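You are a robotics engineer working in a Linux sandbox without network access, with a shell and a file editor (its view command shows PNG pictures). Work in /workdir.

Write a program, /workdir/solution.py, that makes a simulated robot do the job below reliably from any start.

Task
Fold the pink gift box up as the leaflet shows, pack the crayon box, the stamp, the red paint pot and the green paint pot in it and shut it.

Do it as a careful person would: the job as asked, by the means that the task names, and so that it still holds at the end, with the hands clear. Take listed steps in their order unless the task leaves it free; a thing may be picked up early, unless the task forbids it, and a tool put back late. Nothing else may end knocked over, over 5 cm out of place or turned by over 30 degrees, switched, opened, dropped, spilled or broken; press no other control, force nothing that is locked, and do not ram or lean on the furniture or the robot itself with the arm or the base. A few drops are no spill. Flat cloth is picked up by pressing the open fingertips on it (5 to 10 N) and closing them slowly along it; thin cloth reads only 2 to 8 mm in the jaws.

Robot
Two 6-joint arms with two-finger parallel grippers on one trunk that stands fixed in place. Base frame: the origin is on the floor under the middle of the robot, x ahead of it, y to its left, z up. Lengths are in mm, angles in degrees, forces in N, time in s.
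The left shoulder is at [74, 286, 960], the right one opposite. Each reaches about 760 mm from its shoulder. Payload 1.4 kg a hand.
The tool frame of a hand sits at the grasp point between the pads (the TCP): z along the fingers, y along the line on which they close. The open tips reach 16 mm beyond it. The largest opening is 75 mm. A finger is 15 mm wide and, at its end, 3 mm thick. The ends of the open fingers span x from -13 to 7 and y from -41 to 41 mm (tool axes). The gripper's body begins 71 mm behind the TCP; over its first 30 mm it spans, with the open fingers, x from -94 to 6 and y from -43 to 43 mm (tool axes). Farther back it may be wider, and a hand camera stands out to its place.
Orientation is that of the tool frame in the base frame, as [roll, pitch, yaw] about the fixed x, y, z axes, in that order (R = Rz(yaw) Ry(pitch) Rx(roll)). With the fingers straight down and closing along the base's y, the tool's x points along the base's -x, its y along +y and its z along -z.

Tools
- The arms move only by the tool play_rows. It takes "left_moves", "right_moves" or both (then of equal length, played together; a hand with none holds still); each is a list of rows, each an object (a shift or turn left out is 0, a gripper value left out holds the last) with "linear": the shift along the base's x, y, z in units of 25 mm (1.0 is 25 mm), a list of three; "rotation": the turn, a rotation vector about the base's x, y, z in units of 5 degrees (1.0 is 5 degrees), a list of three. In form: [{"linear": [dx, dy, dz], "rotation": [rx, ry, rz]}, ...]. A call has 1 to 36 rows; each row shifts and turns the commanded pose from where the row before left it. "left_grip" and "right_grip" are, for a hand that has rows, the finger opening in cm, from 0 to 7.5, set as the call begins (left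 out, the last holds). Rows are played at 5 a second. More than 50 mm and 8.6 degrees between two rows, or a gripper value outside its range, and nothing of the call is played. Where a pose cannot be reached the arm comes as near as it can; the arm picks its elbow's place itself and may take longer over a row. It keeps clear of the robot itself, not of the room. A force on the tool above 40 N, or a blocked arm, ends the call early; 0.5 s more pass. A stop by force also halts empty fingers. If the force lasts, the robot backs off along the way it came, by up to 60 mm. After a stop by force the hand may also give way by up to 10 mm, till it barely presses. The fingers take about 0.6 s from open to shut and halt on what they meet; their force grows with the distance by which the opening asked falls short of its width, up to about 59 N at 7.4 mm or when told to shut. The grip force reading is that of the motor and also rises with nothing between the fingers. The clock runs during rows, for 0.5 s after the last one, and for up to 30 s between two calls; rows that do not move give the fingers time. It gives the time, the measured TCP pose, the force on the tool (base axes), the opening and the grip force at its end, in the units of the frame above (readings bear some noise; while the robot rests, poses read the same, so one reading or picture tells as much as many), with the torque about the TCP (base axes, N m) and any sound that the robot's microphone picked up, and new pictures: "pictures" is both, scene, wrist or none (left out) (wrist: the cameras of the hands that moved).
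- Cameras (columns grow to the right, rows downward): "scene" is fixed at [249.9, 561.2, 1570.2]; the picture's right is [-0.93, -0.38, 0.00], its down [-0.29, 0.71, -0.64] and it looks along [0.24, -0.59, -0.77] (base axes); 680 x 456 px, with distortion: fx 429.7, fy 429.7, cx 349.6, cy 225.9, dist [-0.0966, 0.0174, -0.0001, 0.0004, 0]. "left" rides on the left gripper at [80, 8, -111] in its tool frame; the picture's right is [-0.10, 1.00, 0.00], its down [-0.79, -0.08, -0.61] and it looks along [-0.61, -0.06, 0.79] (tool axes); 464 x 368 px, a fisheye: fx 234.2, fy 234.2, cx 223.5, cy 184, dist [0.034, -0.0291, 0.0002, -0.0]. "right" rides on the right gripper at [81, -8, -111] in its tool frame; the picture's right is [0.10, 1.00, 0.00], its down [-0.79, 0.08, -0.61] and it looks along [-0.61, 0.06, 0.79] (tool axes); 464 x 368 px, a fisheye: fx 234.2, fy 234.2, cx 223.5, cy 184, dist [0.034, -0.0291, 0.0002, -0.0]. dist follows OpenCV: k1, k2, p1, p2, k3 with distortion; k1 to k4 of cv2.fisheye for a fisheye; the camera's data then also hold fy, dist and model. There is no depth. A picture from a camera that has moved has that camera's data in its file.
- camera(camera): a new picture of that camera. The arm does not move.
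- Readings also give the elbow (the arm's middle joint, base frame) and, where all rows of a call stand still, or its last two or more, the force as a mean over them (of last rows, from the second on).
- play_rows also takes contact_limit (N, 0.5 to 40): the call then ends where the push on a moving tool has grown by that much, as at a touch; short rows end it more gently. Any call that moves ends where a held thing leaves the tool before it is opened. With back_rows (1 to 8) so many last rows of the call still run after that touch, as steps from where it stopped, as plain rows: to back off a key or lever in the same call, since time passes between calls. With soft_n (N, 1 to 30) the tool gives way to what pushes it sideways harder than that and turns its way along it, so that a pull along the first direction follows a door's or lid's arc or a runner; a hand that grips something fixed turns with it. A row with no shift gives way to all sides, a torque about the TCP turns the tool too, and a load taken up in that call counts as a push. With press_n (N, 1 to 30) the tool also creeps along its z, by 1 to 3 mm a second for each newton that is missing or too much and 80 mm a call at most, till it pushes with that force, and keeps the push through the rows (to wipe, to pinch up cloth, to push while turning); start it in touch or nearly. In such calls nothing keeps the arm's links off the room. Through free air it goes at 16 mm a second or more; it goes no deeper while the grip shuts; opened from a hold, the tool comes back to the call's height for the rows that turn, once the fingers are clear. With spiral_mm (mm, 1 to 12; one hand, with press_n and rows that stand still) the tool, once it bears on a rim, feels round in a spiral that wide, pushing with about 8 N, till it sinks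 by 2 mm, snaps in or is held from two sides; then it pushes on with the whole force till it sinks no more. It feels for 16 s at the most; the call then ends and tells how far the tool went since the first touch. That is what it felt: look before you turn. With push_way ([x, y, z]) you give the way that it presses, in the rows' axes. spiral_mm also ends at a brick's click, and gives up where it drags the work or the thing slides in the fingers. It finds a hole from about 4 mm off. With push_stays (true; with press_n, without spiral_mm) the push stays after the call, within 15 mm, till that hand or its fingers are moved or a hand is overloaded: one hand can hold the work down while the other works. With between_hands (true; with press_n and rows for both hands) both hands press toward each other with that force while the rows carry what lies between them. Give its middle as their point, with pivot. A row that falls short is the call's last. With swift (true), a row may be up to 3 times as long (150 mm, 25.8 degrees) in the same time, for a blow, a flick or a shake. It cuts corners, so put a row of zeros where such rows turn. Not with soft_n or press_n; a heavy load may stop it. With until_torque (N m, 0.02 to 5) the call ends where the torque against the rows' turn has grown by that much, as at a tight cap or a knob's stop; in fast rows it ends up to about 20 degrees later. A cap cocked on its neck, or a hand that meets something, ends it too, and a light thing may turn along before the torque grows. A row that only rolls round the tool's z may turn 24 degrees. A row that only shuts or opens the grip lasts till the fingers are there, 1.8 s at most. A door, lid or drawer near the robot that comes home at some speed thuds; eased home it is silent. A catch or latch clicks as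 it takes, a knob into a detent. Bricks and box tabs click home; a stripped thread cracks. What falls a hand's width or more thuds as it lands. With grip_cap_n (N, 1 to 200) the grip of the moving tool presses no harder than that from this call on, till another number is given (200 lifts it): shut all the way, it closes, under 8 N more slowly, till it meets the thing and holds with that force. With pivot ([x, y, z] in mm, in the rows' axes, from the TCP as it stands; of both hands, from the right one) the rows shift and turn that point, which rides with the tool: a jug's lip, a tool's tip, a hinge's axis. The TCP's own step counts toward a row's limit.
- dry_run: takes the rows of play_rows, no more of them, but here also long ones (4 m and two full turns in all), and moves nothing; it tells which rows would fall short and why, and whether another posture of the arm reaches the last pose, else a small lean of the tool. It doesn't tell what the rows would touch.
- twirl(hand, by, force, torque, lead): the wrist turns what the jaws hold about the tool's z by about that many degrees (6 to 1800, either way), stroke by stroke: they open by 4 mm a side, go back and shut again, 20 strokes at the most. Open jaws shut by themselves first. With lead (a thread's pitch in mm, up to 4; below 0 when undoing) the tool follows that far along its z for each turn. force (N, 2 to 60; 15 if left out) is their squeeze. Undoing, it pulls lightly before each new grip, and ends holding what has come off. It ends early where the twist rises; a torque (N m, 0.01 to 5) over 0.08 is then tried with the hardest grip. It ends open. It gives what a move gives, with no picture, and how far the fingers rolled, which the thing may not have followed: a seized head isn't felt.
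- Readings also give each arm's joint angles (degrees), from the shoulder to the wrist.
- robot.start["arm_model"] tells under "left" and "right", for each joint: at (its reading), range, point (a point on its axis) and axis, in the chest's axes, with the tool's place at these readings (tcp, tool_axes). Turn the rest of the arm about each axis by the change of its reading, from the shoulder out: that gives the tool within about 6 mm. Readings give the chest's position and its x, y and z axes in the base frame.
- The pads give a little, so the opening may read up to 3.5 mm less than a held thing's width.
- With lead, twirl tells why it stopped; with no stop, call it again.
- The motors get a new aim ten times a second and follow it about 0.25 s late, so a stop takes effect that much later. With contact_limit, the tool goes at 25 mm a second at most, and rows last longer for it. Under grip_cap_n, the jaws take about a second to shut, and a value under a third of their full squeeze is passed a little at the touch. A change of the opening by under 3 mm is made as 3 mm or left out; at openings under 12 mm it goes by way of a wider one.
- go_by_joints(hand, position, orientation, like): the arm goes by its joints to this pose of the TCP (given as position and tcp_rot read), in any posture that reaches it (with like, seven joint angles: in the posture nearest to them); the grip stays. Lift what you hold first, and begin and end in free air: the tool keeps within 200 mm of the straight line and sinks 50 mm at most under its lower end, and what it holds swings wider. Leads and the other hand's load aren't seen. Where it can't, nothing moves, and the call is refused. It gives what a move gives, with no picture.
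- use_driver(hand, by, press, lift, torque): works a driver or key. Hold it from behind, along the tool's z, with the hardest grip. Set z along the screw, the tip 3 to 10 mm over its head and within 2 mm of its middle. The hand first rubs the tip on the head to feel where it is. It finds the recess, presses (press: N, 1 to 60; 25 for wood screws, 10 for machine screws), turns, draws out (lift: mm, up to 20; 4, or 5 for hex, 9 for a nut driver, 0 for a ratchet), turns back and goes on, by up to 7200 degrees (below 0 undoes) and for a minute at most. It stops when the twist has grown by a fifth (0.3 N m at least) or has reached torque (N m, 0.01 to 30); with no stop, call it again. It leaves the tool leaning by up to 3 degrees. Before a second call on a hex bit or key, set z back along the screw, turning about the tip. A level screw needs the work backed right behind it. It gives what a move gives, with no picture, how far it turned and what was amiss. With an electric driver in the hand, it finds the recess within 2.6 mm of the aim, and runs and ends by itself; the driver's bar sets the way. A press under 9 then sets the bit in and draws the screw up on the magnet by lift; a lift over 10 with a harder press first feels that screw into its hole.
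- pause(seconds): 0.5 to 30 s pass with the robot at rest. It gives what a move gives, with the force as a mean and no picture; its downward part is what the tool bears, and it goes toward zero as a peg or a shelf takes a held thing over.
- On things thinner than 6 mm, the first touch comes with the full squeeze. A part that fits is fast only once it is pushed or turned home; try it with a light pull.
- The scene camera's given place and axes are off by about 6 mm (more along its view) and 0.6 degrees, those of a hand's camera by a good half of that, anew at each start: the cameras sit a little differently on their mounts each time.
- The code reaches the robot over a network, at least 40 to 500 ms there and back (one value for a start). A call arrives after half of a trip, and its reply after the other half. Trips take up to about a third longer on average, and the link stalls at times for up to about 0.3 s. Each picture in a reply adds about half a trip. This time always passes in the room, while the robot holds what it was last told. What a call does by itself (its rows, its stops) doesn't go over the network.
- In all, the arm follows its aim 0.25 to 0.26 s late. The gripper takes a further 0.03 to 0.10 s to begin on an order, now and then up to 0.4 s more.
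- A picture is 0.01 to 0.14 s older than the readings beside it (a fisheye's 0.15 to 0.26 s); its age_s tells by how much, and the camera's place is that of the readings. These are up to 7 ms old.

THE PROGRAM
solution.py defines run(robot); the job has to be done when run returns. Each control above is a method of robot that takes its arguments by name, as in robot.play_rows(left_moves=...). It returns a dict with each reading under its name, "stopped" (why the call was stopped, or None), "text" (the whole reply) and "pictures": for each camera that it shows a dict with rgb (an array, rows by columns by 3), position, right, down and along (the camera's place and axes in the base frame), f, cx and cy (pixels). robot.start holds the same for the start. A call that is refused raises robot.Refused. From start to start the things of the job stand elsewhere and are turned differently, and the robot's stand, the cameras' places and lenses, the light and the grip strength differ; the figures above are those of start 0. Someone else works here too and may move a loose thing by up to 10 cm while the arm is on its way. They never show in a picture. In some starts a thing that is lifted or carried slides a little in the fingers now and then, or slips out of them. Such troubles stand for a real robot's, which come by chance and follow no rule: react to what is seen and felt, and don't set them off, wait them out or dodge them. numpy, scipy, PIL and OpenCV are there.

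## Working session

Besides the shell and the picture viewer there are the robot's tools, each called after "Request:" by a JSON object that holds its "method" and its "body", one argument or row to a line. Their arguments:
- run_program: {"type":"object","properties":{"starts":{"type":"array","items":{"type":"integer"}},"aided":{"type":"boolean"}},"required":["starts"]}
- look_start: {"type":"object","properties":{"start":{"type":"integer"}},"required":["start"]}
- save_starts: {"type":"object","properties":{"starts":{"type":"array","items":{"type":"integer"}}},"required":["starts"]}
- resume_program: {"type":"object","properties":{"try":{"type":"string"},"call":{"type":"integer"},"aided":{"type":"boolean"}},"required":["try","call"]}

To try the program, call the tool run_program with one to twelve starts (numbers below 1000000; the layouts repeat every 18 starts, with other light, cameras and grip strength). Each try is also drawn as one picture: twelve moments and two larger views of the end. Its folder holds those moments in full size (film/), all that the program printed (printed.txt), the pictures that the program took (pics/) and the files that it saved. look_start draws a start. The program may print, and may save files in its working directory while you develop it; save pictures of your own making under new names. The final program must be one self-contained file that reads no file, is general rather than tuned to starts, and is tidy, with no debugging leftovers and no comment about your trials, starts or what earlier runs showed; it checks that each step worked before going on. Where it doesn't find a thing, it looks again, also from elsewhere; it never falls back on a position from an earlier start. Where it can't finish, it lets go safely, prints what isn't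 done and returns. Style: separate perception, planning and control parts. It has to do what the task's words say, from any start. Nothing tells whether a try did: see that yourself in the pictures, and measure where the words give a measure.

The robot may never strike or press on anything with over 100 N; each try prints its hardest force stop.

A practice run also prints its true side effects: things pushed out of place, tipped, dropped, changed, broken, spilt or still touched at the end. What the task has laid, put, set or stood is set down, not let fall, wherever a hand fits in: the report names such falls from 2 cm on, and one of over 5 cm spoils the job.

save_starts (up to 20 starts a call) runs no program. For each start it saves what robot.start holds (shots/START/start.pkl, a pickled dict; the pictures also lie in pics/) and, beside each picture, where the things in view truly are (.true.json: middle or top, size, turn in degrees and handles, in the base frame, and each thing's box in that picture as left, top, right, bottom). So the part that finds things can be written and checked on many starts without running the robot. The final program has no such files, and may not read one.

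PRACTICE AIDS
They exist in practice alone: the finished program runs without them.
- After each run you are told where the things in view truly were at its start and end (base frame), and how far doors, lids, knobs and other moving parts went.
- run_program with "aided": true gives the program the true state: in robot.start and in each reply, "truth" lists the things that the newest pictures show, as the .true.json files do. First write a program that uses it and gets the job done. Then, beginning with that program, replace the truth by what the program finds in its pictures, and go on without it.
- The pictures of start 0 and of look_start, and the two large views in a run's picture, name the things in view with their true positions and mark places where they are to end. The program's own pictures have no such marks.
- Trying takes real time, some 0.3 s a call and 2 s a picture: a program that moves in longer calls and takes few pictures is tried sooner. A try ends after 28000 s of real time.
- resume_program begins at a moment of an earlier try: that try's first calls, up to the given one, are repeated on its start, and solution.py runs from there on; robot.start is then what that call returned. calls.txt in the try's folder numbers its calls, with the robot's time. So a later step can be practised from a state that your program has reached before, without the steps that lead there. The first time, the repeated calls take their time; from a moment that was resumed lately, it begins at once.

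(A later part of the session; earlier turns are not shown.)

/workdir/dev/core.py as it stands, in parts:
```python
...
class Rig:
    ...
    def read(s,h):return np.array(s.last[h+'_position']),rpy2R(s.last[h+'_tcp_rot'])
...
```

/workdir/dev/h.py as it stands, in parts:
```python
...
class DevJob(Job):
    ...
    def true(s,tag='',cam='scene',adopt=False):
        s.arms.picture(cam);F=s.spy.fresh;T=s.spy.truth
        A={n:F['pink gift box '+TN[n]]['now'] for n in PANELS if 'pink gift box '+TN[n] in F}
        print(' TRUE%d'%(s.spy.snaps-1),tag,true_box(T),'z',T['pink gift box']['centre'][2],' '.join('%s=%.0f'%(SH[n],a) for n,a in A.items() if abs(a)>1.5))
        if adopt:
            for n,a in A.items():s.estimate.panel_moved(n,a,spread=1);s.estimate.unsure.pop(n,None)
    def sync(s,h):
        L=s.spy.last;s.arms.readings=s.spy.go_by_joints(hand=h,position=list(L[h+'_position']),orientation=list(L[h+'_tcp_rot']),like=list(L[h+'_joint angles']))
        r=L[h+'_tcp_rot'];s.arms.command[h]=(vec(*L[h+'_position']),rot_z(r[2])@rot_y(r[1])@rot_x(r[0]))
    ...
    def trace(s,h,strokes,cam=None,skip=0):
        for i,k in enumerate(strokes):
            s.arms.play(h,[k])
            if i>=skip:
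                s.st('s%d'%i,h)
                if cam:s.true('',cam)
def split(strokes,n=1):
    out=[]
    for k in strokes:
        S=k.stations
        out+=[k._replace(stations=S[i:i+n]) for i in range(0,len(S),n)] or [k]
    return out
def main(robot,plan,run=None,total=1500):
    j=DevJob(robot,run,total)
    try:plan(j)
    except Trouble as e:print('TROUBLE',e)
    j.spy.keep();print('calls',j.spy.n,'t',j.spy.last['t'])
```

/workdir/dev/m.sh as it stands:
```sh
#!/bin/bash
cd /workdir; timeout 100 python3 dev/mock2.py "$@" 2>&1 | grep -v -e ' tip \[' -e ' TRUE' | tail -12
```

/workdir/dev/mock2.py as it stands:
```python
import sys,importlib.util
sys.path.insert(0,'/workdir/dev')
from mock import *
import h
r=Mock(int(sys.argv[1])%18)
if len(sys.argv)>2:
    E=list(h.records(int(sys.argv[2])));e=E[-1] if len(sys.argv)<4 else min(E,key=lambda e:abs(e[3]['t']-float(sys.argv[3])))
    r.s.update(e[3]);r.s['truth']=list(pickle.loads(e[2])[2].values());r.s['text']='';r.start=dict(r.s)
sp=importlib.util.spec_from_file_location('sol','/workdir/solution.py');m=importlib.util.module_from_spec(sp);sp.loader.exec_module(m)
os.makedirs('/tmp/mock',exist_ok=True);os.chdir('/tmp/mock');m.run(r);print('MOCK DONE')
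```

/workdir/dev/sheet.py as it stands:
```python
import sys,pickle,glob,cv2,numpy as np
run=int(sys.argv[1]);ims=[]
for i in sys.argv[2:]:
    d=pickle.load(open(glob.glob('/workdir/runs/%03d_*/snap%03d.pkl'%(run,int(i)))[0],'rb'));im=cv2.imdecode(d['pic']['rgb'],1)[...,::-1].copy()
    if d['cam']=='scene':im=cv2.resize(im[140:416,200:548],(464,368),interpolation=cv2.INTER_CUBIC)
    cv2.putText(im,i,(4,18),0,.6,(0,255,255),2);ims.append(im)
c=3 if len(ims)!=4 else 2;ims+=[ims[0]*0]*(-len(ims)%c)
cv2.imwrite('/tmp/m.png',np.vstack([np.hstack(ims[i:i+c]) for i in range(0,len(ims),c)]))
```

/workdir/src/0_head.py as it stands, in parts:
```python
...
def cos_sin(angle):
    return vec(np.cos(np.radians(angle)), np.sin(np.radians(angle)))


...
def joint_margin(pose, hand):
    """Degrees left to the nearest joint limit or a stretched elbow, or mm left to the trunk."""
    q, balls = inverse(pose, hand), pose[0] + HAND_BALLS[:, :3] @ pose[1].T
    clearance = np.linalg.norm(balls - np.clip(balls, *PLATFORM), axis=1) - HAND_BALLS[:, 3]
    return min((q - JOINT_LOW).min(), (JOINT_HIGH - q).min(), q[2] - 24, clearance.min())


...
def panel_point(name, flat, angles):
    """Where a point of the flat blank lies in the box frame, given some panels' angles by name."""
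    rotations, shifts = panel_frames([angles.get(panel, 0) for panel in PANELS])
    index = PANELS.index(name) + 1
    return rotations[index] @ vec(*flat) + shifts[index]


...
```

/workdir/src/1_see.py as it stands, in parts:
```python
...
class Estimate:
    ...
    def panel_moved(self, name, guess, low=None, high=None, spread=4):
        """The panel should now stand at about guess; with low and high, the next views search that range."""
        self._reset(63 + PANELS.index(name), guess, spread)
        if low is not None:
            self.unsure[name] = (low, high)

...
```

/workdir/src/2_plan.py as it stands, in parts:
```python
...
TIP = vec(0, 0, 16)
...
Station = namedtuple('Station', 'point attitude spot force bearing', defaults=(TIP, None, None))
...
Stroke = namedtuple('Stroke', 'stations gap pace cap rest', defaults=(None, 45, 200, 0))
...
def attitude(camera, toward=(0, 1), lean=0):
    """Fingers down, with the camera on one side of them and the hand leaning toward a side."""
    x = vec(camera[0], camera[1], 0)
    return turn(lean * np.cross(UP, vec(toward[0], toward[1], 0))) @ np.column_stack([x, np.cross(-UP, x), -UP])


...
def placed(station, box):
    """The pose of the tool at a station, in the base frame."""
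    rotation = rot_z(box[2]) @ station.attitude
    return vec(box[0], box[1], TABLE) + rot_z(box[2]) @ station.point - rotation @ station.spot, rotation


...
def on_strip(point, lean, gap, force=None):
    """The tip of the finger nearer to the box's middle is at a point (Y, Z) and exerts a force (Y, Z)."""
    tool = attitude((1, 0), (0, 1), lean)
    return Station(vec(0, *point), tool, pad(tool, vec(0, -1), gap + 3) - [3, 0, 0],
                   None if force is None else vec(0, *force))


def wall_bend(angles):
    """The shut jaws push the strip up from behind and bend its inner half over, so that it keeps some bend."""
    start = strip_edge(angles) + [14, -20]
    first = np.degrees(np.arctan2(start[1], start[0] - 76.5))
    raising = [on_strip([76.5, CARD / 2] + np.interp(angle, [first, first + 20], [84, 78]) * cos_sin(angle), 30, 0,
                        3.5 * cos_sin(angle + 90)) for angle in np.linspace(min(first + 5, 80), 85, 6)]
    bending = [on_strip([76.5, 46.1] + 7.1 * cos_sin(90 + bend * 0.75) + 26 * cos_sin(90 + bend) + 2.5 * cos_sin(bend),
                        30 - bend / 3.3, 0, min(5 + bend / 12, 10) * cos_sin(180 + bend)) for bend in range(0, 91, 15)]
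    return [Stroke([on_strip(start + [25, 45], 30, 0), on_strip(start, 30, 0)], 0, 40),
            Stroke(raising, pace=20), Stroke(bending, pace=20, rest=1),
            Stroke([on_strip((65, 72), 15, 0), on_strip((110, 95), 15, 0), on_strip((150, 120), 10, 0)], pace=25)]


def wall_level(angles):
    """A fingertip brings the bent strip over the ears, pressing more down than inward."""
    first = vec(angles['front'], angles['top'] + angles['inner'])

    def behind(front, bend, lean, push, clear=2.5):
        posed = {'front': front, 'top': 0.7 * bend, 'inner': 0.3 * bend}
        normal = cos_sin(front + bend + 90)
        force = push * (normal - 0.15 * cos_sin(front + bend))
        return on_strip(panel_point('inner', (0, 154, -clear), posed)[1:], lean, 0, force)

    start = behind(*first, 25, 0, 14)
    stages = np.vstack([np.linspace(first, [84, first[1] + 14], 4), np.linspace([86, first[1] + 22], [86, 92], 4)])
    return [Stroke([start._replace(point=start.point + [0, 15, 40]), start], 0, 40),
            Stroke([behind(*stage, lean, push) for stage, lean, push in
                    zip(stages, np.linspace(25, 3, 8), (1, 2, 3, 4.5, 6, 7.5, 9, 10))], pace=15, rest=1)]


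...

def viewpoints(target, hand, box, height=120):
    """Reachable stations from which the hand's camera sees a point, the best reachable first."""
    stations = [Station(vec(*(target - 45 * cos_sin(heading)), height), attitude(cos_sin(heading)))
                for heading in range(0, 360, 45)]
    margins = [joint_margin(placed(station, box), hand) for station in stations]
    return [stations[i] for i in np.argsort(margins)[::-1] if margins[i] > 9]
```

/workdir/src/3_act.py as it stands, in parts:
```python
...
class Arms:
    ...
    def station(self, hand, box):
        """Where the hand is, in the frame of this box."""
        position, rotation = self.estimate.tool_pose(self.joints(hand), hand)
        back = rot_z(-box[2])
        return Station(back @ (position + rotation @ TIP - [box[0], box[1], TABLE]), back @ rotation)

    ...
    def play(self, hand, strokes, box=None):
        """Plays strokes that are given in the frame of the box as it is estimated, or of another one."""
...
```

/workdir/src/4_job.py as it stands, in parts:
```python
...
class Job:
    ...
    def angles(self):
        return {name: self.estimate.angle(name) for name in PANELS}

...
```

```bash
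cd /workdir; python3 - <<'E'
p='src/2_plan.py';s=open(p).read()
old=s[s.index("def wall_level"):s.index("def viewpoints")]
new='''ROLL_GAP = 40


def wall_level(angles):
    """One fingertip lays the bent strip over the ears, and the other finger sets the front wall upright."""
    first = vec(angles['front'], angles['top'] + angles['inner'])

    def behind(front, bend, lean, push, clear=2.5):
        posed = {'front': front, 'top': 0.88 * bend, 'inner': 0.12 * bend}
        force = push * (cos_sin(front + bend + 90) - 0.15 * cos_sin(front + bend))
        return on_strip(panel_point('inner', (0, 156, -clear), posed)[1:], lean, ROLL_GAP, force)

    start = behind(*first, 25, 0, 14)
    stages = np.vstack([np.linspace(first, [80, first[1] + 14], 4), np.linspace([82, first[1] + 22], [82, 98], 4)])
    return [Stroke([start._replace(point=start.point + [0, 15, 40]), start], ROLL_GAP, 40),
            Stroke([behind(*stage, lean, push) for stage, lean, push in
                    zip(stages, np.linspace(25, 14, 8), (1, 2, 3, 4, 5, 6, 6.5, 7))], pace=15),
            Stroke([on_strip((37, 46), 13, ROLL_GAP, (-6, -7))], pace=12, rest=1)]


def wall_press(force):
    return [Stroke([on_strip((39, 32), 8, ROLL_GAP, (-3, -force))], pace=12, rest=1)]


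def wall_squeeze():
    """The fingertip swings the inner wall down, and the jaws shut on the double wall: the tabs go home."""
    def swung(slope, gap, push):
        return on_strip([69.4, 46.1] + 32 * cos_sin(180 + slope) + 2.5 * cos_sin(90 + slope), 3, gap,
                        push * (cos_sin(270 + slope) + 0.2 * cos_sin(180 + slope)))
    return [Stroke([swung(slope, ROLL_GAP, 10) for slope in (35, 45, 55)], pace=12),
            Stroke([swung(65, 26, 8)], 26, 12, 40), Stroke([swung(80, 16, 4)], 16, 12, 40),
            Stroke([on_strip((67, 13), 0, 9)], 0, 12, 40, 3)]


def wall_release():
    return [Stroke([], 30), Stroke([on_strip((56.5, z), 0, 30) for z in (14, 110)], pace=30)]


'''
s=s.replace(old,new);open(p,'w').write(s)
E
grep -n -i -B1 -A1 "camera" runs/051_start11/calls.txt | sed -n 1,5p; awk 'NR>=255' runs/051_start11/calls.txt | cut -c1-110 | head -30
cat > solution.py <<'E'
import sys
sys.path.insert(0,'/workdir/dev')
from h import *
def plan(j):
    j.sync('right');j.true('','right',True)
    S=wall_level(j.angles());j.trace('right',S,'right',1)
    for f in(11,15,19):
        j.trace('right',wall_press(f),'right')
        if j.arms.station('right',j.estimate.box).point[2]<33:break
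    j.trace('right',wall_squeeze(),'right');j.trace('right',wall_release(),'right',1)
def run(robot):main(robot,plan,51)
E
dev/m.sh 11 51 460
```

```text
1:1 0.2 s camera
2:2 1.7 s camera
3-3 4.4 s play_rows
4:4 4.8 s camera
5-5 8.2 s play_rows
255 441.4 s play_rows
256 442.9 s play_rows
257 445.2 s play_rows
258 448.9 s play_rows
259 450.9 s play_rows
260 451.3 s camera
261 453.4 s play_rows
262 455.7 s play_rows
263 458.2 s play_rows
264 460.7 s play_rows
265 461.1 s camera
266 463.0 s play_rows
267 465.7 s play_rows
268 466.0 s camera
269 468.3 s play_rows
270 468.7 s camera
271 470.5 s play_rows
272 472.1 s play_rows
273 473.6 s play_rows
274 475.2 s play_rows
275 475.6 s camera
276 477.4 s play_rows
277 477.8 s camera
278 479.5 s play_rows
279 479.9 s camera
280 481.5 s play_rows
281 481.9 s camera
282 484.0 s play_rows
283 484.4 s camera
284 486.1 s play_rows
restored 0.0
calls 20 t 475.2999999999999
MOCK DONE
```

Request:
{"method": "resume_program", "body": {
  "try": "051_start11",
  "call": 265,
  "aided": true
}}

```text
start 11: the program ran to its end; ended at 491 s after 24 calls; force stops 0; side effects: gift box is still touched; picture: runs/052_start11/film.png
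truly, at the start (base frame, mm): pink gift box middle [401.0, 124.0, 741.0], turned -179.0 degrees; crayon box middle [475.0, -313.0, 757.0], turned -88.0 degrees; pink gift box inside top [402.0, 122.0, 743.0], turned -179.0 degrees; stamp middle [310.0, -309.0, 758.0], turned -97.0 degrees; red paint pot middle [394.0, -273.0, 763.0], turned -111.0 degrees; green paint pot middle [392.0, -349.0, 763.0], turned -71.0 degrees; pink gift box right back ear middle [295.0, 23.0, 741.0], turned to 0.0 degrees (shut 90.0, open 0.0); pink gift box right side middle [292.0, 122.0, 741.0], turned to 0.0 degrees (shut 90.0, open 0.0); goods board middle [390.0, -311.0, 744.0], turned -91.0 degrees; pink gift box right lid wing middle [307.0, -74.0, 741.0], turned to 0.0 degrees (shut 90.0, open 0.0); pink gift box back wall middle [404.0, 25.0, 741.0], turned to -0.0 degrees (shut 90.0, open 0.0); pink gift box lid flap middle [408.0, -158.0, 741.0], turned to 0.0 degrees (shut 90.0, open 0.0); pink gift box lid middle [406.0, -69.0, 741.0], turned to 0.0 degrees (shut 90.0, open 0.0); pink gift box right front ear middle [290.0, 223.0, 741.0], turned to -0.0 degrees (shut 90.0, open 0.0); pink gift box front wall middle [399.0, 223.0, 741.0], turned to -0.0 degrees (shut 90.0, open 0.0); pink gift box wall top middle [398.0, 249.0, 741.0], turned to -0.0 degrees (shut 90.0, open 0.0)
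truly, at the end (base frame, mm): pink gift box middle [363.0, 129.0, 741.0], turned 0.0 degrees; crayon box middle [475.0, -313.0, 757.0], turned -88.0 degrees; pink gift box inside top [363.0, 131.0, 743.0], turned 0.0 degrees; stamp middle [310.0, -309.0, 758.0], turned -97.0 degrees; red paint pot middle [394.0, -273.0, 763.0], turned -111.0 degrees; green paint pot middle [392.0, -349.0, 763.0], turned -71.0 degrees; pink gift box inner wall middle [363.0, 32.0, 805.0], turned to 6.8 degrees (shut 90.0, open 0.0); pink gift box back wall middle [364.0, 229.0, 741.0], turned to 0.0 degrees (shut 90.0, open 0.0); pink gift box wall top middle [363.0, 25.0, 780.0], turned to 48.4 degrees (shut 90.0, open 0.0); pink gift box left side middle [272.0, 130.0, 764.0], turned to 77.8 degrees (shut 90.0, open 0.0); pink gift box right side middle [455.0, 129.0, 764.0], turned to 77.3 degrees (shut 90.0, open 0.0); pink gift box front wall middle [363.0, 39.0, 759.0], turned to 51.6 degrees (shut 90.0, open 0.0); pink gift box left front ear middle [299.0, 53.0, 769.0], turned to 82.7 degrees (shut 90.0, open 0.0); pink gift box left back ear middle [273.0, 228.0, 763.0], turned to 0.7 degrees (shut 90.0, open 0.0); pink gift box right back ear middle [454.0, 228.0, 763.0], turned to 1.1 degrees (shut 90.0, open 0.0); pink gift box right front ear middle [427.0, 52.0, 770.0], turned to 82.9 degrees (shut 90.0, open 0.0)
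truly, parts that move: pink gift box right back ear turns from 90 (shut) to 0 (open) degrees: 0 at the start, 0 to 1.2 on the way, 1.1 at the end; pink gift box right side turns from 90 (shut) to 0 (open) degrees: 0 at the start, 0 to 91.8 on the way, 77.3 at the end; pink gift box right lid wing turns from 90 (shut) to 0 (open) degrees: 0 at the start, 0 to 88.2 on the way, 88.2 at the end; pink gift box back wall turns from 90 (shut) to 0 (open) degrees: -0 at the start, -0 to -0 on the way, 0 at the end; pink gift box lid flap turns from 90 (shut) to 0 (open) degrees: 0 at the start, 0 to 93.1 on the way, 93.1 at the end; pink gift box lid turns from 90 (shut) to 0 (open) degrees: 0 at the start, 0 to 0 on the way, -0 at the end; pink gift box right front ear turns from 90 (shut) to 0 (open) degrees: -0 at the start, -0 to 159.2 on the way, 82.9 at the end; pink gift box front wall turns from 90 (shut) to 0 (open) degrees: -0 at the start, -0 to 91.9 on the way, 51.6 at the end
restored 1.0
 TRUE0  [ 363.  129. -180.] z 741.0 front=47 top=41 inner=4 s-=77 s+=78 fe-=83 fe+=83
   s1 r tip [ 1.6 67.2 47.1] lean [ 0.4 14.5] F [3.5 2.7 8. ] gap 40.2 gf 1.3 t468
 TRUE1  [ 363.  129. -180.] z 741.0 front=78 top=78 inner=12 s-=83 s+=83 fe-=100 fe+=99
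   s2 r tip [ 2.3 51.3 40.8] lean [-0.3 15.2] F [1.9 7.8 4.6] gap 40.0 gf 0.3 t470
 TRUE2  [ 363.  129. -180.] z 741.0 front=92 top=79 inner=12 s-=88 s+=88 fe-=117 fe+=115
   s0 r tip [ 1.5 53.1 39.9] lean [ 0.1 10.1] F [ 2.3  4.  11.8] gap 39.8 gf 0.1 t473
 TRUE3  [ 363.  129. -180.] z 741.0 front=92 top=79 inner=13 s-=89 s+=89 fe-=117 fe+=116
   s0 r tip [ 1.6 53.6 38.2] lean [0.  9.8] F [ 1.4  4.1 14.9] gap 40.0 gf 0.1 t475
 TRUE4  [ 363.  129. -180.] z 741.0 front=92 top=80 inner=15 s-=90 s+=90 fe-=117 fe+=116
   s0 r tip [ 1.8 54.  36.5] lean [0.1 9.7] F [-0.9  2.4 18.7] gap 40.0 gf 0.1 t477
 TRUE5  [ 363.  129. -180.] z 741.0 front=92 top=81 inner=16 s-=91 s+=91 fe-=118 fe+=116
   s0 r tip [-0.5 60.2 37.7] lean [0.1 5.8] F [ -5.9 -10.2  12.1] gap 40.8 gf 3.7 t480
 TRUE6  [ 363.  129. -180.] z 741.0 front=91 top=82 inner=17 s-=92 s+=92 fe-=116 fe+=115
   s1 r tip [ 0.2 64.1 40.1] lean [0.1 4.8] F [ 1.3 -2.5 12.7] gap 27.8 gf 10.7 t482
 TRUE7  [ 363.  129. -180.] z 741.0 front=90 top=82 inner=19 s-=92 s+=91 fe-=114 fe+=111
   s2 r tip [-0.9 68.4 42.9] lean [-0.1  4.6] F [-0.2 -1.4 10.3] gap 17.8 gf 8.4 t484
 TRUE8  [ 363.  129. -180.] z 741.0 front=88 top=88 inner=14 s-=92 s+=91 fe-=110 fe+=105
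   s3 r tip [ 0.6 64.6 46.8] lean [-0.4  3.3] F [1.  3.4 9.4] gap 0.0 gf 27.9 t486
 TRUE9  [ 363.  129. -180.] z 741.0 front=89 top=80 inner=7 s-=87 s+=87 fe-=102 fe+=99
   s1 r tip [  4.1  75.6 103.6] lean [-0.9 -0.3] F [-1.2 -0.7 -2.4] gap 30.0 gf 0.0 t490
 TRUE10  [ 363.  129. -180.] z 741.0 front=52 top=48 inner=7 s-=77 s+=78 fe-=83 fe+=83
calls 24 t 490.0
```

```bash
cd /workdir; python3 - <<'E'
p='src/2_plan.py';s=open(p).read()
old=s[s.index("def wall_bend"):s.index("def wall_press")]
new='''def inner_crease(angles):
    """The jaws take the lifted strip by its faces and bend the inner wall over, pulling the wall's top straight."""
    def gripping(front, top, slope, depth=8, force=None):
        posed = {'front': front, 'top': top, 'inner': slope - front - top}
        return Station(panel_point('inner', (0, 128.4 + depth, 0), posed), attitude((1, 0), (0, 1), 90 - slope),
                       TIP - [3, 0, 0], force)

    first = vec(angles['front'], angles['top'], angles['front'] + angles['top'] + angles['inner'])
    bent, eased = vec(6, 25, 118), vec(25, 15, 88)
    above = gripping(*first, 70)
    return [Stroke([above._replace(point=above.point + 30 * UP), above], 32), Stroke([gripping(*first)], pace=25),
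            Stroke([], 0, cap=50),
            Stroke([gripping(*(first + k * (bent - first)), force=k * vec(0, 5, -6)) for k in np.linspace(0.1, 1, 10)],
                   pace=30, cap=50, rest=3),
            Stroke([gripping(*eased)], pace=30, cap=50), Stroke([], 32), Stroke([gripping(*eased, 85)], pace=30)]


ROLL_GAP = 40


def wall_raise(angles):
    """One fingertip swings the bent strip over the ears, till the other finger sets the front wall upright."""
    start = panel_point('inner', (0, 150, -12), angles)[1:]
    arc = np.linspace(np.degrees(np.arctan2(start[1], start[0] - 76.5)) + 14, 105, 6)
    swing = [on_strip([76.5, CARD / 2] + radius * cos_sin(angle), 25, ROLL_GAP, push * cos_sin(angle + 100))
             for angle, radius, push in zip(arc, (64, 62, 60, 60, 60, 62), (2, 4, 5, 5, 5, 5))]
    return [Stroke([on_strip(start + [15, 50], 25, ROLL_GAP), on_strip(start, 25, ROLL_GAP)], ROLL_GAP, 40),
            Stroke(swing, pace=15), Stroke([on_strip((40, 57), 25, ROLL_GAP, (-6, -2))], pace=12, rest=1),
            Stroke([on_strip((39, 46), 15, ROLL_GAP, (-5, -7))], pace=12, rest=1)]


'''
s=s.replace(old,new);open(p,'w').write(s)
E
cat > solution.py <<'E'
import sys
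sys.path.insert(0,'/workdir/dev')
from h import *
def plan(j):
    j.sync('right');j.true('','right',True)
    if j.spy.mock:
        for n,a in(('front',30),('top',8),('inner',2)):j.estimate.panel_moved(n,a)
    S=inner_crease(j.angles());j.arms.play('right',S[:2]);j.trace('right',S[2:4],'right');j.arms.play('right',S[4:]);j.true('','right',True)
    S=wall_raise(j.angles());j.arms.play('right',S[:1]);j.trace('right',split(S[1:],3),'right')
    for f in(11,15,19):
        j.trace('right',wall_press(f),'right')
        if j.arms.station('right',j.estimate.box).point[2]<33:break
    j.trace('right',wall_squeeze(),'right');j.trace('right',wall_release(),'right',1)
def run(robot):main(robot,plan,51)
E
dev/m.sh 11 51 451
```

```text
restored 0.0
   MARGIN right -12.7 [  0.  123.4  16.7] [ 48.8  87.1  13.8 100.7 108.3  51.7]
   mock: unreachable 6 right [365. -20. 765.] [ 45.  77.  35.  88. 107.  47.]
calls 34 t 478.4
MOCK DONE
```

```bash
cd /workdir; timeout 60 python3 - <<'E'
import sys;sys.path.insert(0,'dev')
from h import *
for box in (vec(363,129,-180),vec(345,122,-180),vec(360,110,-180)):
  for X in(0,25,50):
    print(box,X,[round(joint_margin(placed(Station(vec(X,y,z),attitude((1,0),(0,1),l)),box),'right')) for l,y,z in((50,160,75),(50,130,33),(0,128,20),(-10,125,17),(-15,125,17),(-20,125,17),(-25,125,17))])
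E
```

```text
[ 363.  129. -180.] 0 [42, 44, 36, 23, 14, 5, -11]
[ 363.  129. -180.] 25 [43, 45, 40, 27, 19, 11, 1]
[ 363.  129. -180.] 50 [43, 46, 43, 30, 23, 15, 7]
[ 345.  122. -180.] 0 [42, 44, 40, 27, 20, 12, 2]
[ 345.  122. -180.] 25 [43, 45, 43, 30, 23, 16, 8]
[ 345.  122. -180.] 50 [41, 33, 43, 33, 26, 19, 11]
[ 360.  110. -180.] 0 [41, 43, 39, 27, 20, 12, 2]
[ 360.  110. -180.] 25 [42, 43, 42, 30, 24, 16, 8]
[ 360.  110. -180.] 50 [42, 44, 45, 33, 27, 20, 12]
```

```bash
cd /workdir; sed -i "s/panel_point('inner', (0, 128.4 + depth, 0), posed)/panel_point('inner', (30, 128.4 + depth, 0), posed)/; s/vec(6, 25, 118), vec(25, 15, 88)/vec(6, 25, 108), vec(22, 15, 82)/" src/2_plan.py; dev/m.sh 11 51 451
```

```text
restored 0.0
calls 34 t 477.0
MOCK DONE
```

Request:
{"method": "resume_program", "body": {
  "try": "051_start11",
  "call": 260,
  "aided": true
}}

```text
start 11: the program ran to its end; ended at 499 s after 38 calls; force stops 0; side effects: gift box is still touched; picture: runs/053_start11/film.png
truly, at the start (base frame, mm): pink gift box middle [401.0, 124.0, 741.0], turned -179.0 degrees; crayon box middle [475.0, -313.0, 757.0], turned -88.0 degrees; pink gift box inside top [402.0, 122.0, 743.0], turned -179.0 degrees; stamp middle [310.0, -309.0, 758.0], turned -97.0 degrees; red paint pot middle [394.0, -273.0, 763.0], turned -111.0 degrees; green paint pot middle [392.0, -349.0, 763.0], turned -71.0 degrees; pink gift box right back ear middle [295.0, 23.0, 741.0], turned to 0.0 degrees (shut 90.0, open 0.0); pink gift box right side middle [292.0, 122.0, 741.0], turned to 0.0 degrees (shut 90.0, open 0.0); goods board middle [390.0, -311.0, 744.0], turned -91.0 degrees; pink gift box right lid wing middle [307.0, -74.0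, 741.0], turned to 0.0 degrees (shut 90.0, open 0.0); pink gift box back wall middle [404.0, 25.0, 741.0], turned to -0.0 degrees (shut 90.0, open 0.0); pink gift box lid flap middle [408.0, -158.0, 741.0], turned to 0.0 degrees (shut 90.0, open 0.0); pink gift box lid middle [406.0, -69.0, 741.0], turned to 0.0 degrees (shut 90.0, open 0.0); pink gift box right front ear middle [290.0, 223.0, 741.0], turned to -0.0 degrees (shut 90.0, open 0.0); pink gift box front wall middle [399.0, 223.0, 741.0], turned to -0.0 degrees (shut 90.0, open 0.0); pink gift box wall top middle [398.0, 249.0, 741.0], turned to -0.0 degrees (shut 90.0, open 0.0)
truly, at the end (base frame, mm): pink gift box middle [363.0, 129.0, 741.0], turned 0.0 degrees; crayon box middle [475.0, -313.0, 757.0], turned -88.0 degrees; pink gift box inside top [363.0, 131.0, 743.0], turned 0.0 degrees; stamp middle [310.0, -309.0, 758.0], turned -97.0 degrees; red paint pot middle [394.0, -273.0, 763.0], turned -111.0 degrees; green paint pot middle [392.0, -349.0, 763.0], turned -71.0 degrees; pink gift box back wall middle [363.0, 229.0, 741.0], turned to 0.0 degrees (shut 90.0, open 0.0); pink gift box inner wall middle [363.0, 10.0, 793.0], turned to 49.0 degrees (shut 90.0, open 0.0); pink gift box left side middle [272.0, 130.0, 764.0], turned to 77.8 degrees (shut 90.0, open 0.0); pink gift box right side middle [455.0, 129.0, 764.0], turned to 77.3 degrees (shut 90.0, open 0.0); pink gift box wall top middle [363.0, 12.0, 768.0], turned to 8.8 degrees (shut 90.0, open 0.0); pink gift box front wall middle [363.0, 34.0, 754.0], turned to 33.0 degrees (shut 90.0, open 0.0); pink gift box left back ear middle [273.0, 228.0, 763.0], turned to 0.7 degrees (shut 90.0, open 0.0); pink gift box right back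 ear middle [454.0, 228.0, 763.0], turned to 1.1 degrees (shut 90.0, open 0.0); pink gift box right front ear middle [427.0, 52.0, 770.0], turned to 82.8 degrees (shut 90.0, open 0.0); pink gift box left front ear middle [299.0, 52.0, 769.0], turned to 81.8 degrees (shut 90.0, open 0.0)
truly, parts that move: pink gift box right back ear turns from 90 (shut) to 0 (open) degrees: 0 at the start, 0 to 1.2 on the way, 1.1 at the end; pink gift box right side turns from 90 (shut) to 0 (open) degrees: 0 at the start, 0 to 85.9 on the way, 77.3 at the end; pink gift box right lid wing turns from 90 (shut) to 0 (open) degrees: 0 at the start, 0 to 88.2 on the way, 88.2 at the end; pink gift box back wall turns from 90 (shut) to 0 (open) degrees: -0 at the start, -0 to -0 on the way, 0 at the end; pink gift box lid flap turns from 90 (shut) to 0 (open) degrees: 0 at the start, 0 to 93.1 on the way, 93.1 at the end; pink gift box lid turns from 90 (shut) to 0 (open) degrees: 0 at the start, 0 to 0 on the way, -0 at the end; pink gift box right front ear turns from 90 (shut) to 0 (open) degrees: -0 at the start, -0 to 159.2 on the way, 82.8 at the end; pink gift box front wall turns from 90 (shut) to 0 (open) degrees: -0 at the start, -0 to 92.8 on the way, 33 at the end
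lean [-0.1 50.5] F [0.5 0.3 1.5] gap 2.0 gf 52.9 t459
 TRUE1  [ 363.  129. -180.] z 741.0 front=28 top=9 inner=3 s-=77 s+=78 fe-=83 fe+=83
   s1 r tip [ 32.4 121.9  16.9] lean [ -0.8 -16.2] F [ 1.4 -2.4  5.5] gap 2.0 gf 53.0 t463
 TRUE2  [ 363.  129. -180.] z 741.0 top=17 inner=88 s-=77 s+=78 fe-=83 fe+=83
 TRUE3  [ 363.  129. -180.] z 741.0 front=14 top=8 inner=46 s-=77 s+=78 fe-=83 fe+=83
   s0 r tip [ -0.6 103.7  58.4] lean [ 0.6 29.2] F [ 3.2  3.9 -0.9] gap 40.0 gf 0.0 t473
 TRUE4  [ 363.  129. -180.] z 741.0 front=51 top=13 inner=62 s-=77 s+=78 fe-=83 fe+=83
   s1 r tip [-0.7 71.2 60.2] lean [ 0.7 27.3] F [-4.2  1.6  2.8] gap 40.2 gf 1.3 t475
 TRUE5  [ 363.  129. -180.] z 741.0 front=44 top=17 inner=83 s-=77 s+=78 fe-=83 fe+=83
   s2 r tip [-0.9 41.5 64.7] lean [ 0.9 29.2] F [0.4 2.9 4.1] gap 40.0 gf 0.1 t477
 TRUE6  [ 363.  129. -180.] z 741.0 front=77 top=18 inner=80 s-=77 s+=78 fe-=97 fe+=94
   s3 r tip [-1.9 31.  58.1] lean [ 1.6 21.1] F [1.  1.7 8.1] gap 39.8 gf 0.0 t479
 TRUE7  [ 363.  129. -180.] z 741.0 front=89 top=18 inner=78 s-=80 s+=80 fe-=112 fe+=108
   s0 r tip [-3.2 28.9 53.5] lean [ 2.  15.2] F [ 1.   1.8 14.1] gap 39.6 gf 0.0 t482
 TRUE8  [ 363.  129. -180.] z 741.0 front=93 top=18 inner=78 s-=83 s+=82 fe-=117 fe+=113
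   s0 r tip [-3.7 30.  52.6] lean [ 1.9 14.5] F [-1.9 -1.8 18.5] gap 39.6 gf 0.0 t484
 TRUE9  [ 363.  129. -180.] z 741.0 front=93 top=19 inner=78 s-=83 s+=83 fe-=117 fe+=113
   s0 r tip [-3.7 30.5 51.5] lean [ 2.2 14.4] F [ 1.7  0.3 23. ] gap 39.6 gf 0.0 t486
 TRUE10  [ 363.  129. -180.] z 741.0 front=92 top=20 inner=79 s-=84 s+=83 fe-=117 fe+=113
   s0 r tip [  6.  116.    7.6] lean [-1.4 -5.8] F [-2.   0.5  2.6] gap 40.2 gf 1.8 t488
 TRUE11  [ 363.  129. -180.] z 741.0 front=7 top=12 inner=59 s-=77 s+=78 fe-=82 fe+=82
   s1 r tip [  5.8 113.8   6.7] lean [-1.6 -5.7] F [1.8 2.7 2.8] gap 26.6 gf 1.1 t490
 TRUE12  [ 363.  129. -180.] z 741.0 front=7 top=14 inner=68 s-=77 s+=78 fe-=83 fe+=82
   s2 r tip [  6.  113.6   8. ] lean [-1.4 -5.6] F [3.4 8.  2.1] gap 16.4 gf 2.5 t492
 TRUE13  [ 363.  129. -180.] z 741.0 front=9 top=14 inner=73 s-=77 s+=78 fe-=83 fe+=82
   s3 r tip [  6.2 113.7  22.2] lean [-2.1 -7. ] F [1.5 8.8 6. ] gap 3.0 gf 48.2 t495
 TRUE14  [ 363.  129. -180.] z 741.0 front=24 top=17 inner=60 s-=77 s+=78 fe-=83 fe+=82
   s1 r tip [ -0.4  79.8 104.8] lean [ 0.3 -1.1] F [-3.3 -2.4 -1.2] gap 30.0 gf 0.0 t499
 TRUE15  [ 363.  129. -180.] z 741.0 front=33 top=9 inner=49 s-=77 s+=78 fe-=83 fe+=82
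calls 38 t 498.6
```

```bash
cd /workdir; python3 dev/sheet.py 53 3 4 5 6 7 8
```

```text
(no output)
```

View /tmp/m.png

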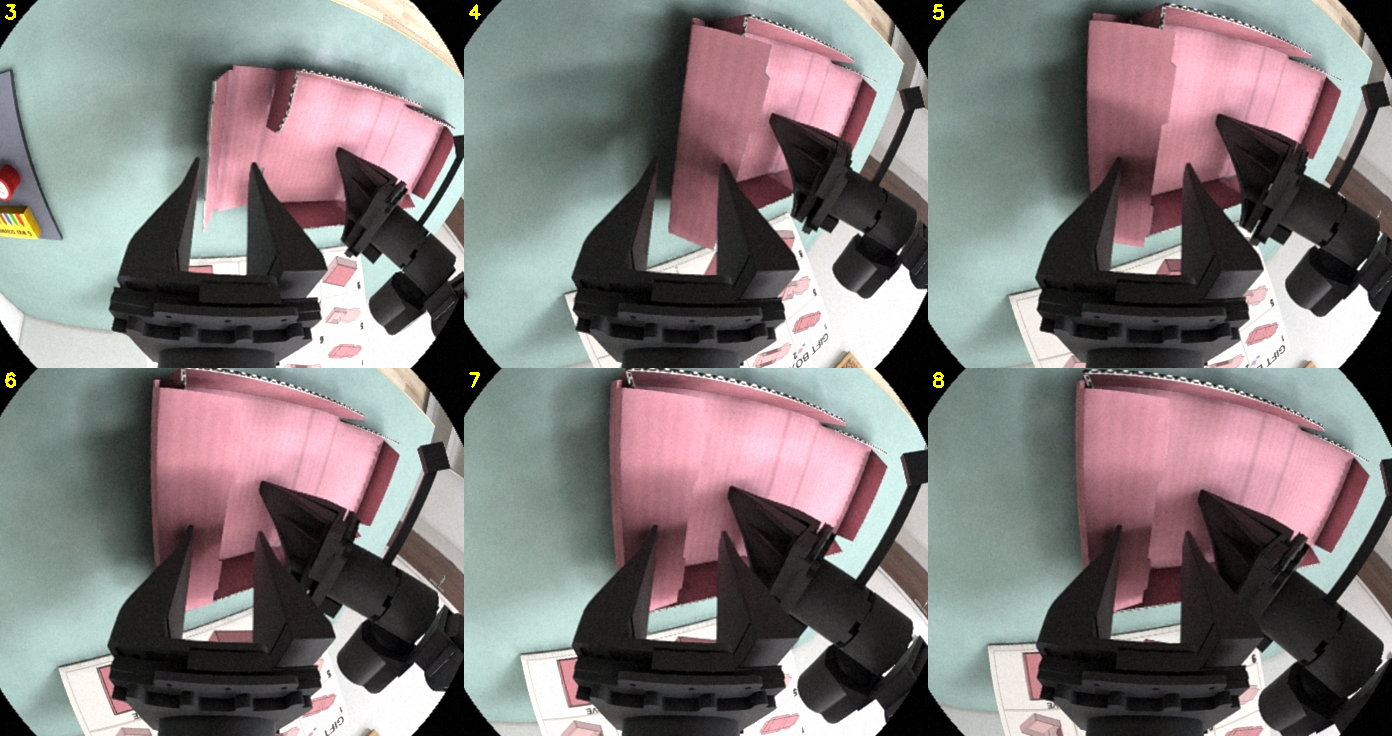

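```bash
cd /workdir; python3 - <<'E'
p='src/2_plan.py';s=open(p).read()
s=s.replace("vec(6, 25, 108), vec(22, 15, 82)","vec(8, 20, 106), vec(45, 10, 100)")
old=s[s.index("def wall_raise"):s.index("def wall_press")]
new='''def wall_raise(angles):
    """One fingertip pushes the front wall up and slides onto the inner wall, till the other finger holds the front."""
    def pushing(y, z, push):
        return on_strip((y, z), 27, ROLL_GAP, (-push, 0))

    behind = max(panel_point('inner', (0, y, -2), angles)[1] for y in (128.4, 170.2)) + 16
    return [Stroke([pushing(behind + 10, 100, 0), pushing(behind, 32, 0)], ROLL_GAP, 40),
            Stroke([pushing(115, 32, 3), pushing(100, 37, 6), pushing(80, 41, 6.5)], pace=15),
            Stroke([pushing(78, 52, 5), pushing(68, 62, 3.5), pushing(55, 63, 4), pushing(42, 62, 5)], pace=12, rest=1),
            Stroke([on_strip((40, 44), 17, ROLL_GAP, (-4.5, -6))], pace=12, rest=1)]


'''
s=s.replace(old,new);open(p,'w').write(s)
E
cat > solution.py <<'E'
import sys
sys.path.insert(0,'/workdir/dev')
from h import *
def plan(j):
    j.sync('right');j.true('','right',True)
    if j.spy.mock:
        for n,a in(('front',30),('top',8),('inner',2)):j.estimate.panel_moved(n,a)
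    S=inner_crease(j.angles());j.arms.play('right',S);j.true('','right',True)
    S=wall_raise(j.angles());j.arms.play('right',S[:1]);j.trace('right',S[1:],'right')
    for f in(10,14,18):
        j.trace('right',wall_press(f),'right')
        if j.arms.station('right',j.estimate.box).point[2]<33:break
    else:
        if not j.spy.mock:return
    j.trace('right',wall_squeeze(),'right');j.trace('right',wall_release(),'right',1)
def run(robot):main(robot,plan,51)
E
dev/m.sh 11 51 451
```

```text
restored 0.0
   mock: unreachable 8 right [335.  27. 882.] [48. 57. 44. 88. 96. 48.]
calls 30 t 477.8999999999999
MOCK DONE
```

Request:
{"method": "resume_program", "body": {
  "try": "051_start11",
  "call": 260,
  "aided": true
}}

```text
start 11: the program ran to its end; ended at 485 s after 23 calls; force stops 0; side effects: gift box is still touched; gift box inner is still touched; picture: runs/054_start11/film.png
truly, at the start (base frame, mm): pink gift box middle [401.0, 124.0, 741.0], turned -179.0 degrees; crayon box middle [475.0, -313.0, 757.0], turned -88.0 degrees; pink gift box inside top [402.0, 122.0, 743.0], turned -179.0 degrees; stamp middle [310.0, -309.0, 758.0], turned -97.0 degrees; red paint pot middle [394.0, -273.0, 763.0], turned -111.0 degrees; green paint pot middle [392.0, -349.0, 763.0], turned -71.0 degrees; pink gift box right back ear middle [295.0, 23.0, 741.0], turned to 0.0 degrees (shut 90.0, open 0.0); pink gift box right side middle [292.0, 122.0, 741.0], turned to 0.0 degrees (shut 90.0, open 0.0); goods board middle [390.0, -311.0, 744.0], turned -91.0 degrees; pink gift box right lid wing middle [307.0, -74.0, 741.0], turned to 0.0 degrees (shut 90.0, open 0.0); pink gift box back wall middle [404.0, 25.0, 741.0], turned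 to -0.0 degrees (shut 90.0, open 0.0); pink gift box lid flap middle [408.0, -158.0, 741.0], turned to 0.0 degrees (shut 90.0, open 0.0); pink gift box lid middle [406.0, -69.0, 741.0], turned to 0.0 degrees (shut 90.0, open 0.0); pink gift box right front ear middle [290.0, 223.0, 741.0], turned to -0.0 degrees (shut 90.0, open 0.0); pink gift box front wall middle [399.0, 223.0, 741.0], turned to -0.0 degrees (shut 90.0, open 0.0); pink gift box wall top middle [398.0, 249.0, 741.0], turned to -0.0 degrees (shut 90.0, open 0.0)
truly, at the end (base frame, mm): pink gift box middle [363.0, 129.0, 741.0], turned 0.0 degrees; crayon box middle [475.0, -313.0, 757.0], turned -88.0 degrees; pink gift box inside top [363.0, 131.0, 743.0], turned 0.0 degrees; stamp middle [310.0, -309.0, 758.0], turned -97.0 degrees; red paint pot middle [394.0, -273.0, 763.0], turned -111.0 degrees; green paint pot middle [392.0, -349.0, 763.0], turned -71.0 degrees; pink gift box inner wall middle [363.0, 78.0, 793.0], turned to 73.6 degrees (shut 90.0, open 0.0); pink gift box wall top middle [363.0, 55.0, 790.0], turned to 16.3 degrees (shut 90.0, open 0.0); pink gift box front wall middle [363.0, 53.0, 764.0], turned to 91.1 degrees (shut 90.0, open 0.0); pink gift box back wall middle [363.0, 229.0, 741.0], turned to 0.0 degrees (shut 90.0, open 0.0); pink gift box left front ear middle [300.0, 58.0, 769.0], turned to 93.1 degrees (shut 90.0, open 0.0); pink gift box right front ear middle [426.0, 57.0, 769.0], turned to 93.0 degrees (shut 90.0, open 0.0); pink gift box left side middle [272.0, 130.0, 764.0], turned to 78.2 degrees (shut 90.0, open 0.0); pink gift box right side middle [454.0, 129.0, 764.0], turned to 78.2 degrees (shut 90.0, open 0.0); pink gift box left back ear middle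 [273.0, 228.0, 764.0], turned to 0.7 degrees (shut 90.0, open 0.0); pink gift box right back ear middle [454.0, 228.0, 764.0], turned to 1.1 degrees (shut 90.0, open 0.0)
truly, parts that move: pink gift box right back ear turns from 90 (shut) to 0 (open) degrees: 0 at the start, 0 to 1.2 on the way, 1.1 at the end; pink gift box right side turns from 90 (shut) to 0 (open) degrees: 0 at the start, 0 to 78.2 on the way, 78.2 at the end; pink gift box right lid wing turns from 90 (shut) to 0 (open) degrees: 0 at the start, 0 to 0 on the way, 0 at the end; pink gift box back wall turns from 90 (shut) to 0 (open) degrees: -0 at the start, -0 to -0 on the way, 0 at the end; pink gift box lid flap turns from 90 (shut) to 0 (open) degrees: 0 at the start, 0 to 0 on the way, 0 at the end; pink gift box lid turns from 90 (shut) to 0 (open) degrees: 0 at the start, 0 to 0 on the way, 0 at the end; pink gift box right front ear turns from 90 (shut) to 0 (open) degrees: -0 at the start, -0 to 93 on the way, 93 at the end; pink gift box front wall turns from 90 (shut) to 0 (open) degrees: -0 at the start, -0 to 91.2 on the way, 91.1 at the end
restored 0.2
 TRUE0  [ 363.  129. -180.] z 741.0 front=30 top=8 inner=2 s-=77 s+=78 fe-=83 fe+=83
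 TRUE1  [ 363.  129. -180.] z 741.0 front=20 top=9 inner=43 s-=77 s+=78 fe-=83 fe+=83
   s0 r tip [-0.9 74.7 51. ] lean [ 0.8 32.9] F [1.6 3.9 1. ] gap 40.0 gf 0.2 t472
 TRUE2  [ 363.  129. -180.] z 741.0 front=83 top=14 inner=57 s-=76 s+=77 fe-=88 fe+=88
   s1 r tip [-0.4 45.7 67. ] lean [ 0.6 30.8] F [3.2 4.2 1.6] gap 40.2 gf 0.9 t475
 TRUE3  [ 363.  129. -180.] z 741.0 front=91 top=11 inner=49 s-=76 s+=76 fe-=93 fe+=93
   s2 r tip [-0.7 44.5 61.7] lean [ 0.8 21.3] F [2.7 5.  9.8] gap 40.0 gf 0.1 t478
 TRUE4  [ 363.  129. -180.] z 741.0 front=91 top=12 inner=53 s-=76 s+=76 fe-=93 fe+=93
   s0 r tip [-1.2 44.  57.4] lean [ 1.3 12.1] F [ 1.2  2.7 15.2] gap 39.8 gf 0.0 t480
 TRUE5  [ 363.  129. -180.] z 741.0 front=91 top=13 inner=59 s-=77 s+=77 fe-=93 fe+=93
   s0 r tip [-1.1 44.  56. ] lean [ 1.4 11.6] F [ 0.9  1.7 19.9] gap 39.8 gf 0.0 t482
 TRUE6  [ 363.  129. -180.] z 741.0 front=91 top=14 inner=66 s-=78 s+=78 fe-=93 fe+=93
   s0 r tip [-1.4 44.3 54.2] lean [ 1.6 11.6] F [ 2.2  1.4 24.4] gap 39.6 gf 0.1 t484
 TRUE7  [ 363.  129. -180.] z 741.0 front=91 top=16 inner=74 s-=78 s+=78 fe-=93 fe+=93
calls 23 t 484.2
```

```bash
cd /workdir; python3 - <<'E'
p='src/2_plan.py';s=open(p).read()
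s=s.replace("vec(8, 20, 106), vec(45, 10, 100)","vec(8, 20, 106), vec(42, 10, 96)")
old=s[s.index("            Stroke([pushing(115, 32, 3)"):s.index("def wall_press")]
new='''            Stroke([pushing(115, 32, 2.5), pushing(100, 37, 5), pushing(80, 41, 6)], pace=15),
            Stroke([on_strip((60, 54), 27, ROLL_GAP, (-3.5, -1.5)), on_strip((45, 53), 26, ROLL_GAP, (-4, -3))], pace=12),
            Stroke([on_strip((41, 44), 17, ROLL_GAP, (-4, -6))], pace=12, rest=1)]


'''
s=s.replace(old,new);open(p,'w').write(s)
E
dev/m.sh 11 51 451
```

```text
restored 0.0
calls 30 t 476.5
MOCK DONE
```

Request:
{"method": "resume_program", "body": {
  "try": "051_start11",
  "call": 260,
  "aided": true
}}

```text
start 11: the program ran to its end; ended at 497 s after 34 calls; force stops 0; side effects: gift box is still touched; gift box front is still touched; gift box roll is still touched; gift box inner is still touched; picture: runs/055_start11/film.png
truly, at the start (base frame, mm): pink gift box middle [401.0, 124.0, 741.0], turned -179.0 degrees; crayon box middle [475.0, -313.0, 757.0], turned -88.0 degrees; pink gift box inside top [402.0, 122.0, 743.0], turned -179.0 degrees; stamp middle [310.0, -309.0, 758.0], turned -97.0 degrees; red paint pot middle [394.0, -273.0, 763.0], turned -111.0 degrees; green paint pot middle [392.0, -349.0, 763.0], turned -71.0 degrees; pink gift box right back ear middle [295.0, 23.0, 741.0], turned to 0.0 degrees (shut 90.0, open 0.0); pink gift box right side middle [292.0, 122.0, 741.0], turned to 0.0 degrees (shut 90.0, open 0.0); goods board middle [390.0, -311.0, 744.0], turned -91.0 degrees; pink gift box right lid wing middle [307.0, -74.0, 741.0], turned to 0.0 degrees (shut 90.0, open 0.0); pink gift box back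 wall middle [404.0, 25.0, 741.0], turned to -0.0 degrees (shut 90.0, open 0.0); pink gift box lid flap middle [408.0, -158.0, 741.0], turned to 0.0 degrees (shut 90.0, open 0.0); pink gift box lid middle [406.0, -69.0, 741.0], turned to 0.0 degrees (shut 90.0, open 0.0); pink gift box right front ear middle [290.0, 223.0, 741.0], turned to -0.0 degrees (shut 90.0, open 0.0); pink gift box front wall middle [399.0, 223.0, 741.0], turned to -0.0 degrees (shut 90.0, open 0.0); pink gift box wall top middle [398.0, 249.0, 741.0], turned to -0.0 degrees (shut 90.0, open 0.0)
truly, at the end (base frame, mm): pink gift box middle [365.0, 123.0, 766.0], turned 0.0 degrees; crayon box middle [475.0, -313.0, 757.0], turned -88.0 degrees; pink gift box inside top [365.0, 125.0, 767.0], turned 0.0 degrees; stamp middle [310.0, -309.0, 758.0], turned -97.0 degrees; red paint pot middle [394.0, -273.0, 763.0], turned -111.0 degrees; green paint pot middle [392.0, -349.0, 763.0], turned -71.0 degrees; pink gift box front wall middle [366.0, 46.0, 806.0], turned to 73.2 degrees (shut 90.0, open 0.0); pink gift box inner wall middle [366.0, 66.0, 828.0], turned to 110.8 degrees (shut 90.0, open 0.0); pink gift box wall top middle [366.0, 45.0, 832.0], turned to 0.1 degrees (shut 90.0, open 0.0); pink gift box left front ear middle [305.0, 55.0, 807.0], turned to 86.8 degrees (shut 90.0, open 0.0); pink gift box right front ear middle [426.0, 56.0, 807.0], turned to 86.8 degrees (shut 90.0, open 0.0); pink gift box back wall middle [365.0, 220.0, 745.0], turned to 2.8 degrees (shut 90.0, open 0.0); pink gift box left side middle [277.0, 127.0, 788.0], turned to 83.9 degrees (shut 90.0, open 0.0); pink gift box right side middle [454.0, 128.0, 788.0], turned to 83.9 degrees (shut 90.0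, open 0.0); pink gift box left back ear middle [276.0, 223.0, 766.0], turned to 0.8 degrees (shut 90.0, open 0.0); pink gift box right back ear middle [453.0, 224.0, 766.0], turned to 1.2 degrees (shut 90.0, open 0.0)
truly, parts that move: pink gift box right back ear turns from 90 (shut) to 0 (open) degrees: 0 at the start, 0 to 1.2 on the way, 1.2 at the end; pink gift box right side turns from 90 (shut) to 0 (open) degrees: 0 at the start, 0 to 84.7 on the way, 83.9 at the end; pink gift box right lid wing turns from 90 (shut) to 0 (open) degrees: 0 at the start, 0 to 0 on the way, 0 at the end; pink gift box back wall turns from 90 (shut) to 0 (open) degrees: -0 at the start, -0 to 2.8 on the way, 2.8 at the end; pink gift box lid flap turns from 90 (shut) to 0 (open) degrees: 0 at the start, 0 to 0 on the way, 0 at the end; pink gift box lid turns from 90 (shut) to 0 (open) degrees: 0 at the start, 0 to 0 on the way, 0 at the end; pink gift box right front ear turns from 90 (shut) to 0 (open) degrees: -0 at the start, -0 to 96.5 on the way, 86.8 at the end; pink gift box front wall turns from 90 (shut) to 0 (open) degrees: -0 at the start, -0 to 91.6 on the way, 73.2 at the end
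restored 0.2
 TRUE0  [ 363.  129. -180.] z 741.0 front=30 top=8 inner=2 s-=77 s+=78 fe-=83 fe+=83
 TRUE1  [ 363.  129. -180.] z 741.0 front=20 top=9 inner=43 s-=77 s+=78 fe-=83 fe+=83
   s0 r tip [ 0.6 76.8 50.2] lean [ 0.5 32.4] F [3.7 4.5 1.5] gap 40.0 gf 0.2 t472
 TRUE2  [ 363.  129. -180.] z 741.0 front=80 top=15 inner=61 s-=76 s+=77 fe-=86 fe+=87
   s1 r tip [ 0.7 57.1 49.2] lean [ 0.2 28.1] F [4.  4.1 2.6] gap 40.0 gf 0.0 t474
 TRUE3  [ 363.  129. -180.] z 741.0 front=92 top=14 inner=63 s-=77 s+=77 fe-=96 fe+=96
   s2 r tip [ 1.1 57.  46.1] lean [ 0.1 18.6] F [6.5 9.6 6.7] gap 40.0 gf 0.1 t476
 TRUE4  [ 363.  129. -180.] z 741.0 front=92 top=14 inner=73 s-=78 s+=78 fe-=96 fe+=95
   s0 r tip [ 0.7 57.7 45.2] lean [-0.1  9.6] F [ 1.6  5.3 12.4] gap 39.8 gf 0.0 t479
 TRUE5  [ 363.  129. -180.] z 741.0 front=92 top=16 inner=78 s-=79 s+=79 fe-=96 fe+=96
   s0 r tip [ 0.7 58.5 40.9] lean [-0.1  9.2] F [ 1.   4.8 15.9] gap 39.8 gf 0.0 t481
 TRUE6  [ 363.  129. -180.] z 741.0 front=91 top=17 inner=86 s-=80 s+=80 fe-=96 fe+=95
   s0 r tip [ 0.3 55.   9.9] lean [1.4 8.1] F [ 1.4  0.3 10. ] gap 40.4 gf 5.2 t483
 TRUE7  [ 363.  129. -180.] z 741.0 front=89 top=20 inner=112 s-=83 s+=83 fe-=89 fe+=89
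   s0 r tip [ 1.8 62.7  5.8] lean [1.  3.6] F [ -5.2 -15.6   1. ] gap 41.0 gf 7.2 t486
 TRUE8  [ 363.  129. -180.] z 741.0 front=79 top=13 inner=100 s-=84 s+=84 fe-=88 fe+=88
   s1 r tip [ 2.1 62.5  5.6] lean [0.9 3.5] F [ -1.5 -10.2   0.4] gap 39.4 gf 36.0 t488
 TRUE9  [ 363.  129. -180.] z 741.0 front=80 top=4 inner=109 s-=84 s+=84 fe-=88 fe+=88
   s2 r tip [ 2.5 61.3  6. ] lean [0.8 3.8] F [ 4.1 -2.  -1. ] gap 39.2 gf 35.6 t490
 TRUE10  [ 363.  129. -180.] z 741.0 front=79 top=4 inner=109 s-=84 s+=84 fe-=88 fe+=88
   s3 r tip [ 2.9 61.2  5.8] lean [0.4 2.2] F [ 3.   1.2 -3.1] gap 39.2 gf 35.0 t493
 TRUE11  [ 363.  129. -180.] z 741.0 front=80 top=4 inner=111 s-=85 s+=85 fe-=88 fe+=88
   s1 r tip [-1.  61.6 49.9] lean [ 0.2 -0.2] F [  3.5  -1.2 -21. ] gap 39.2 gf 53.1 t497
 TRUE12  [ 365.  123. -180.] z 766.0 front=73 inner=111 back=3 s-=84 s+=84 fe-=87 fe+=87
calls 34 t 496.7
```

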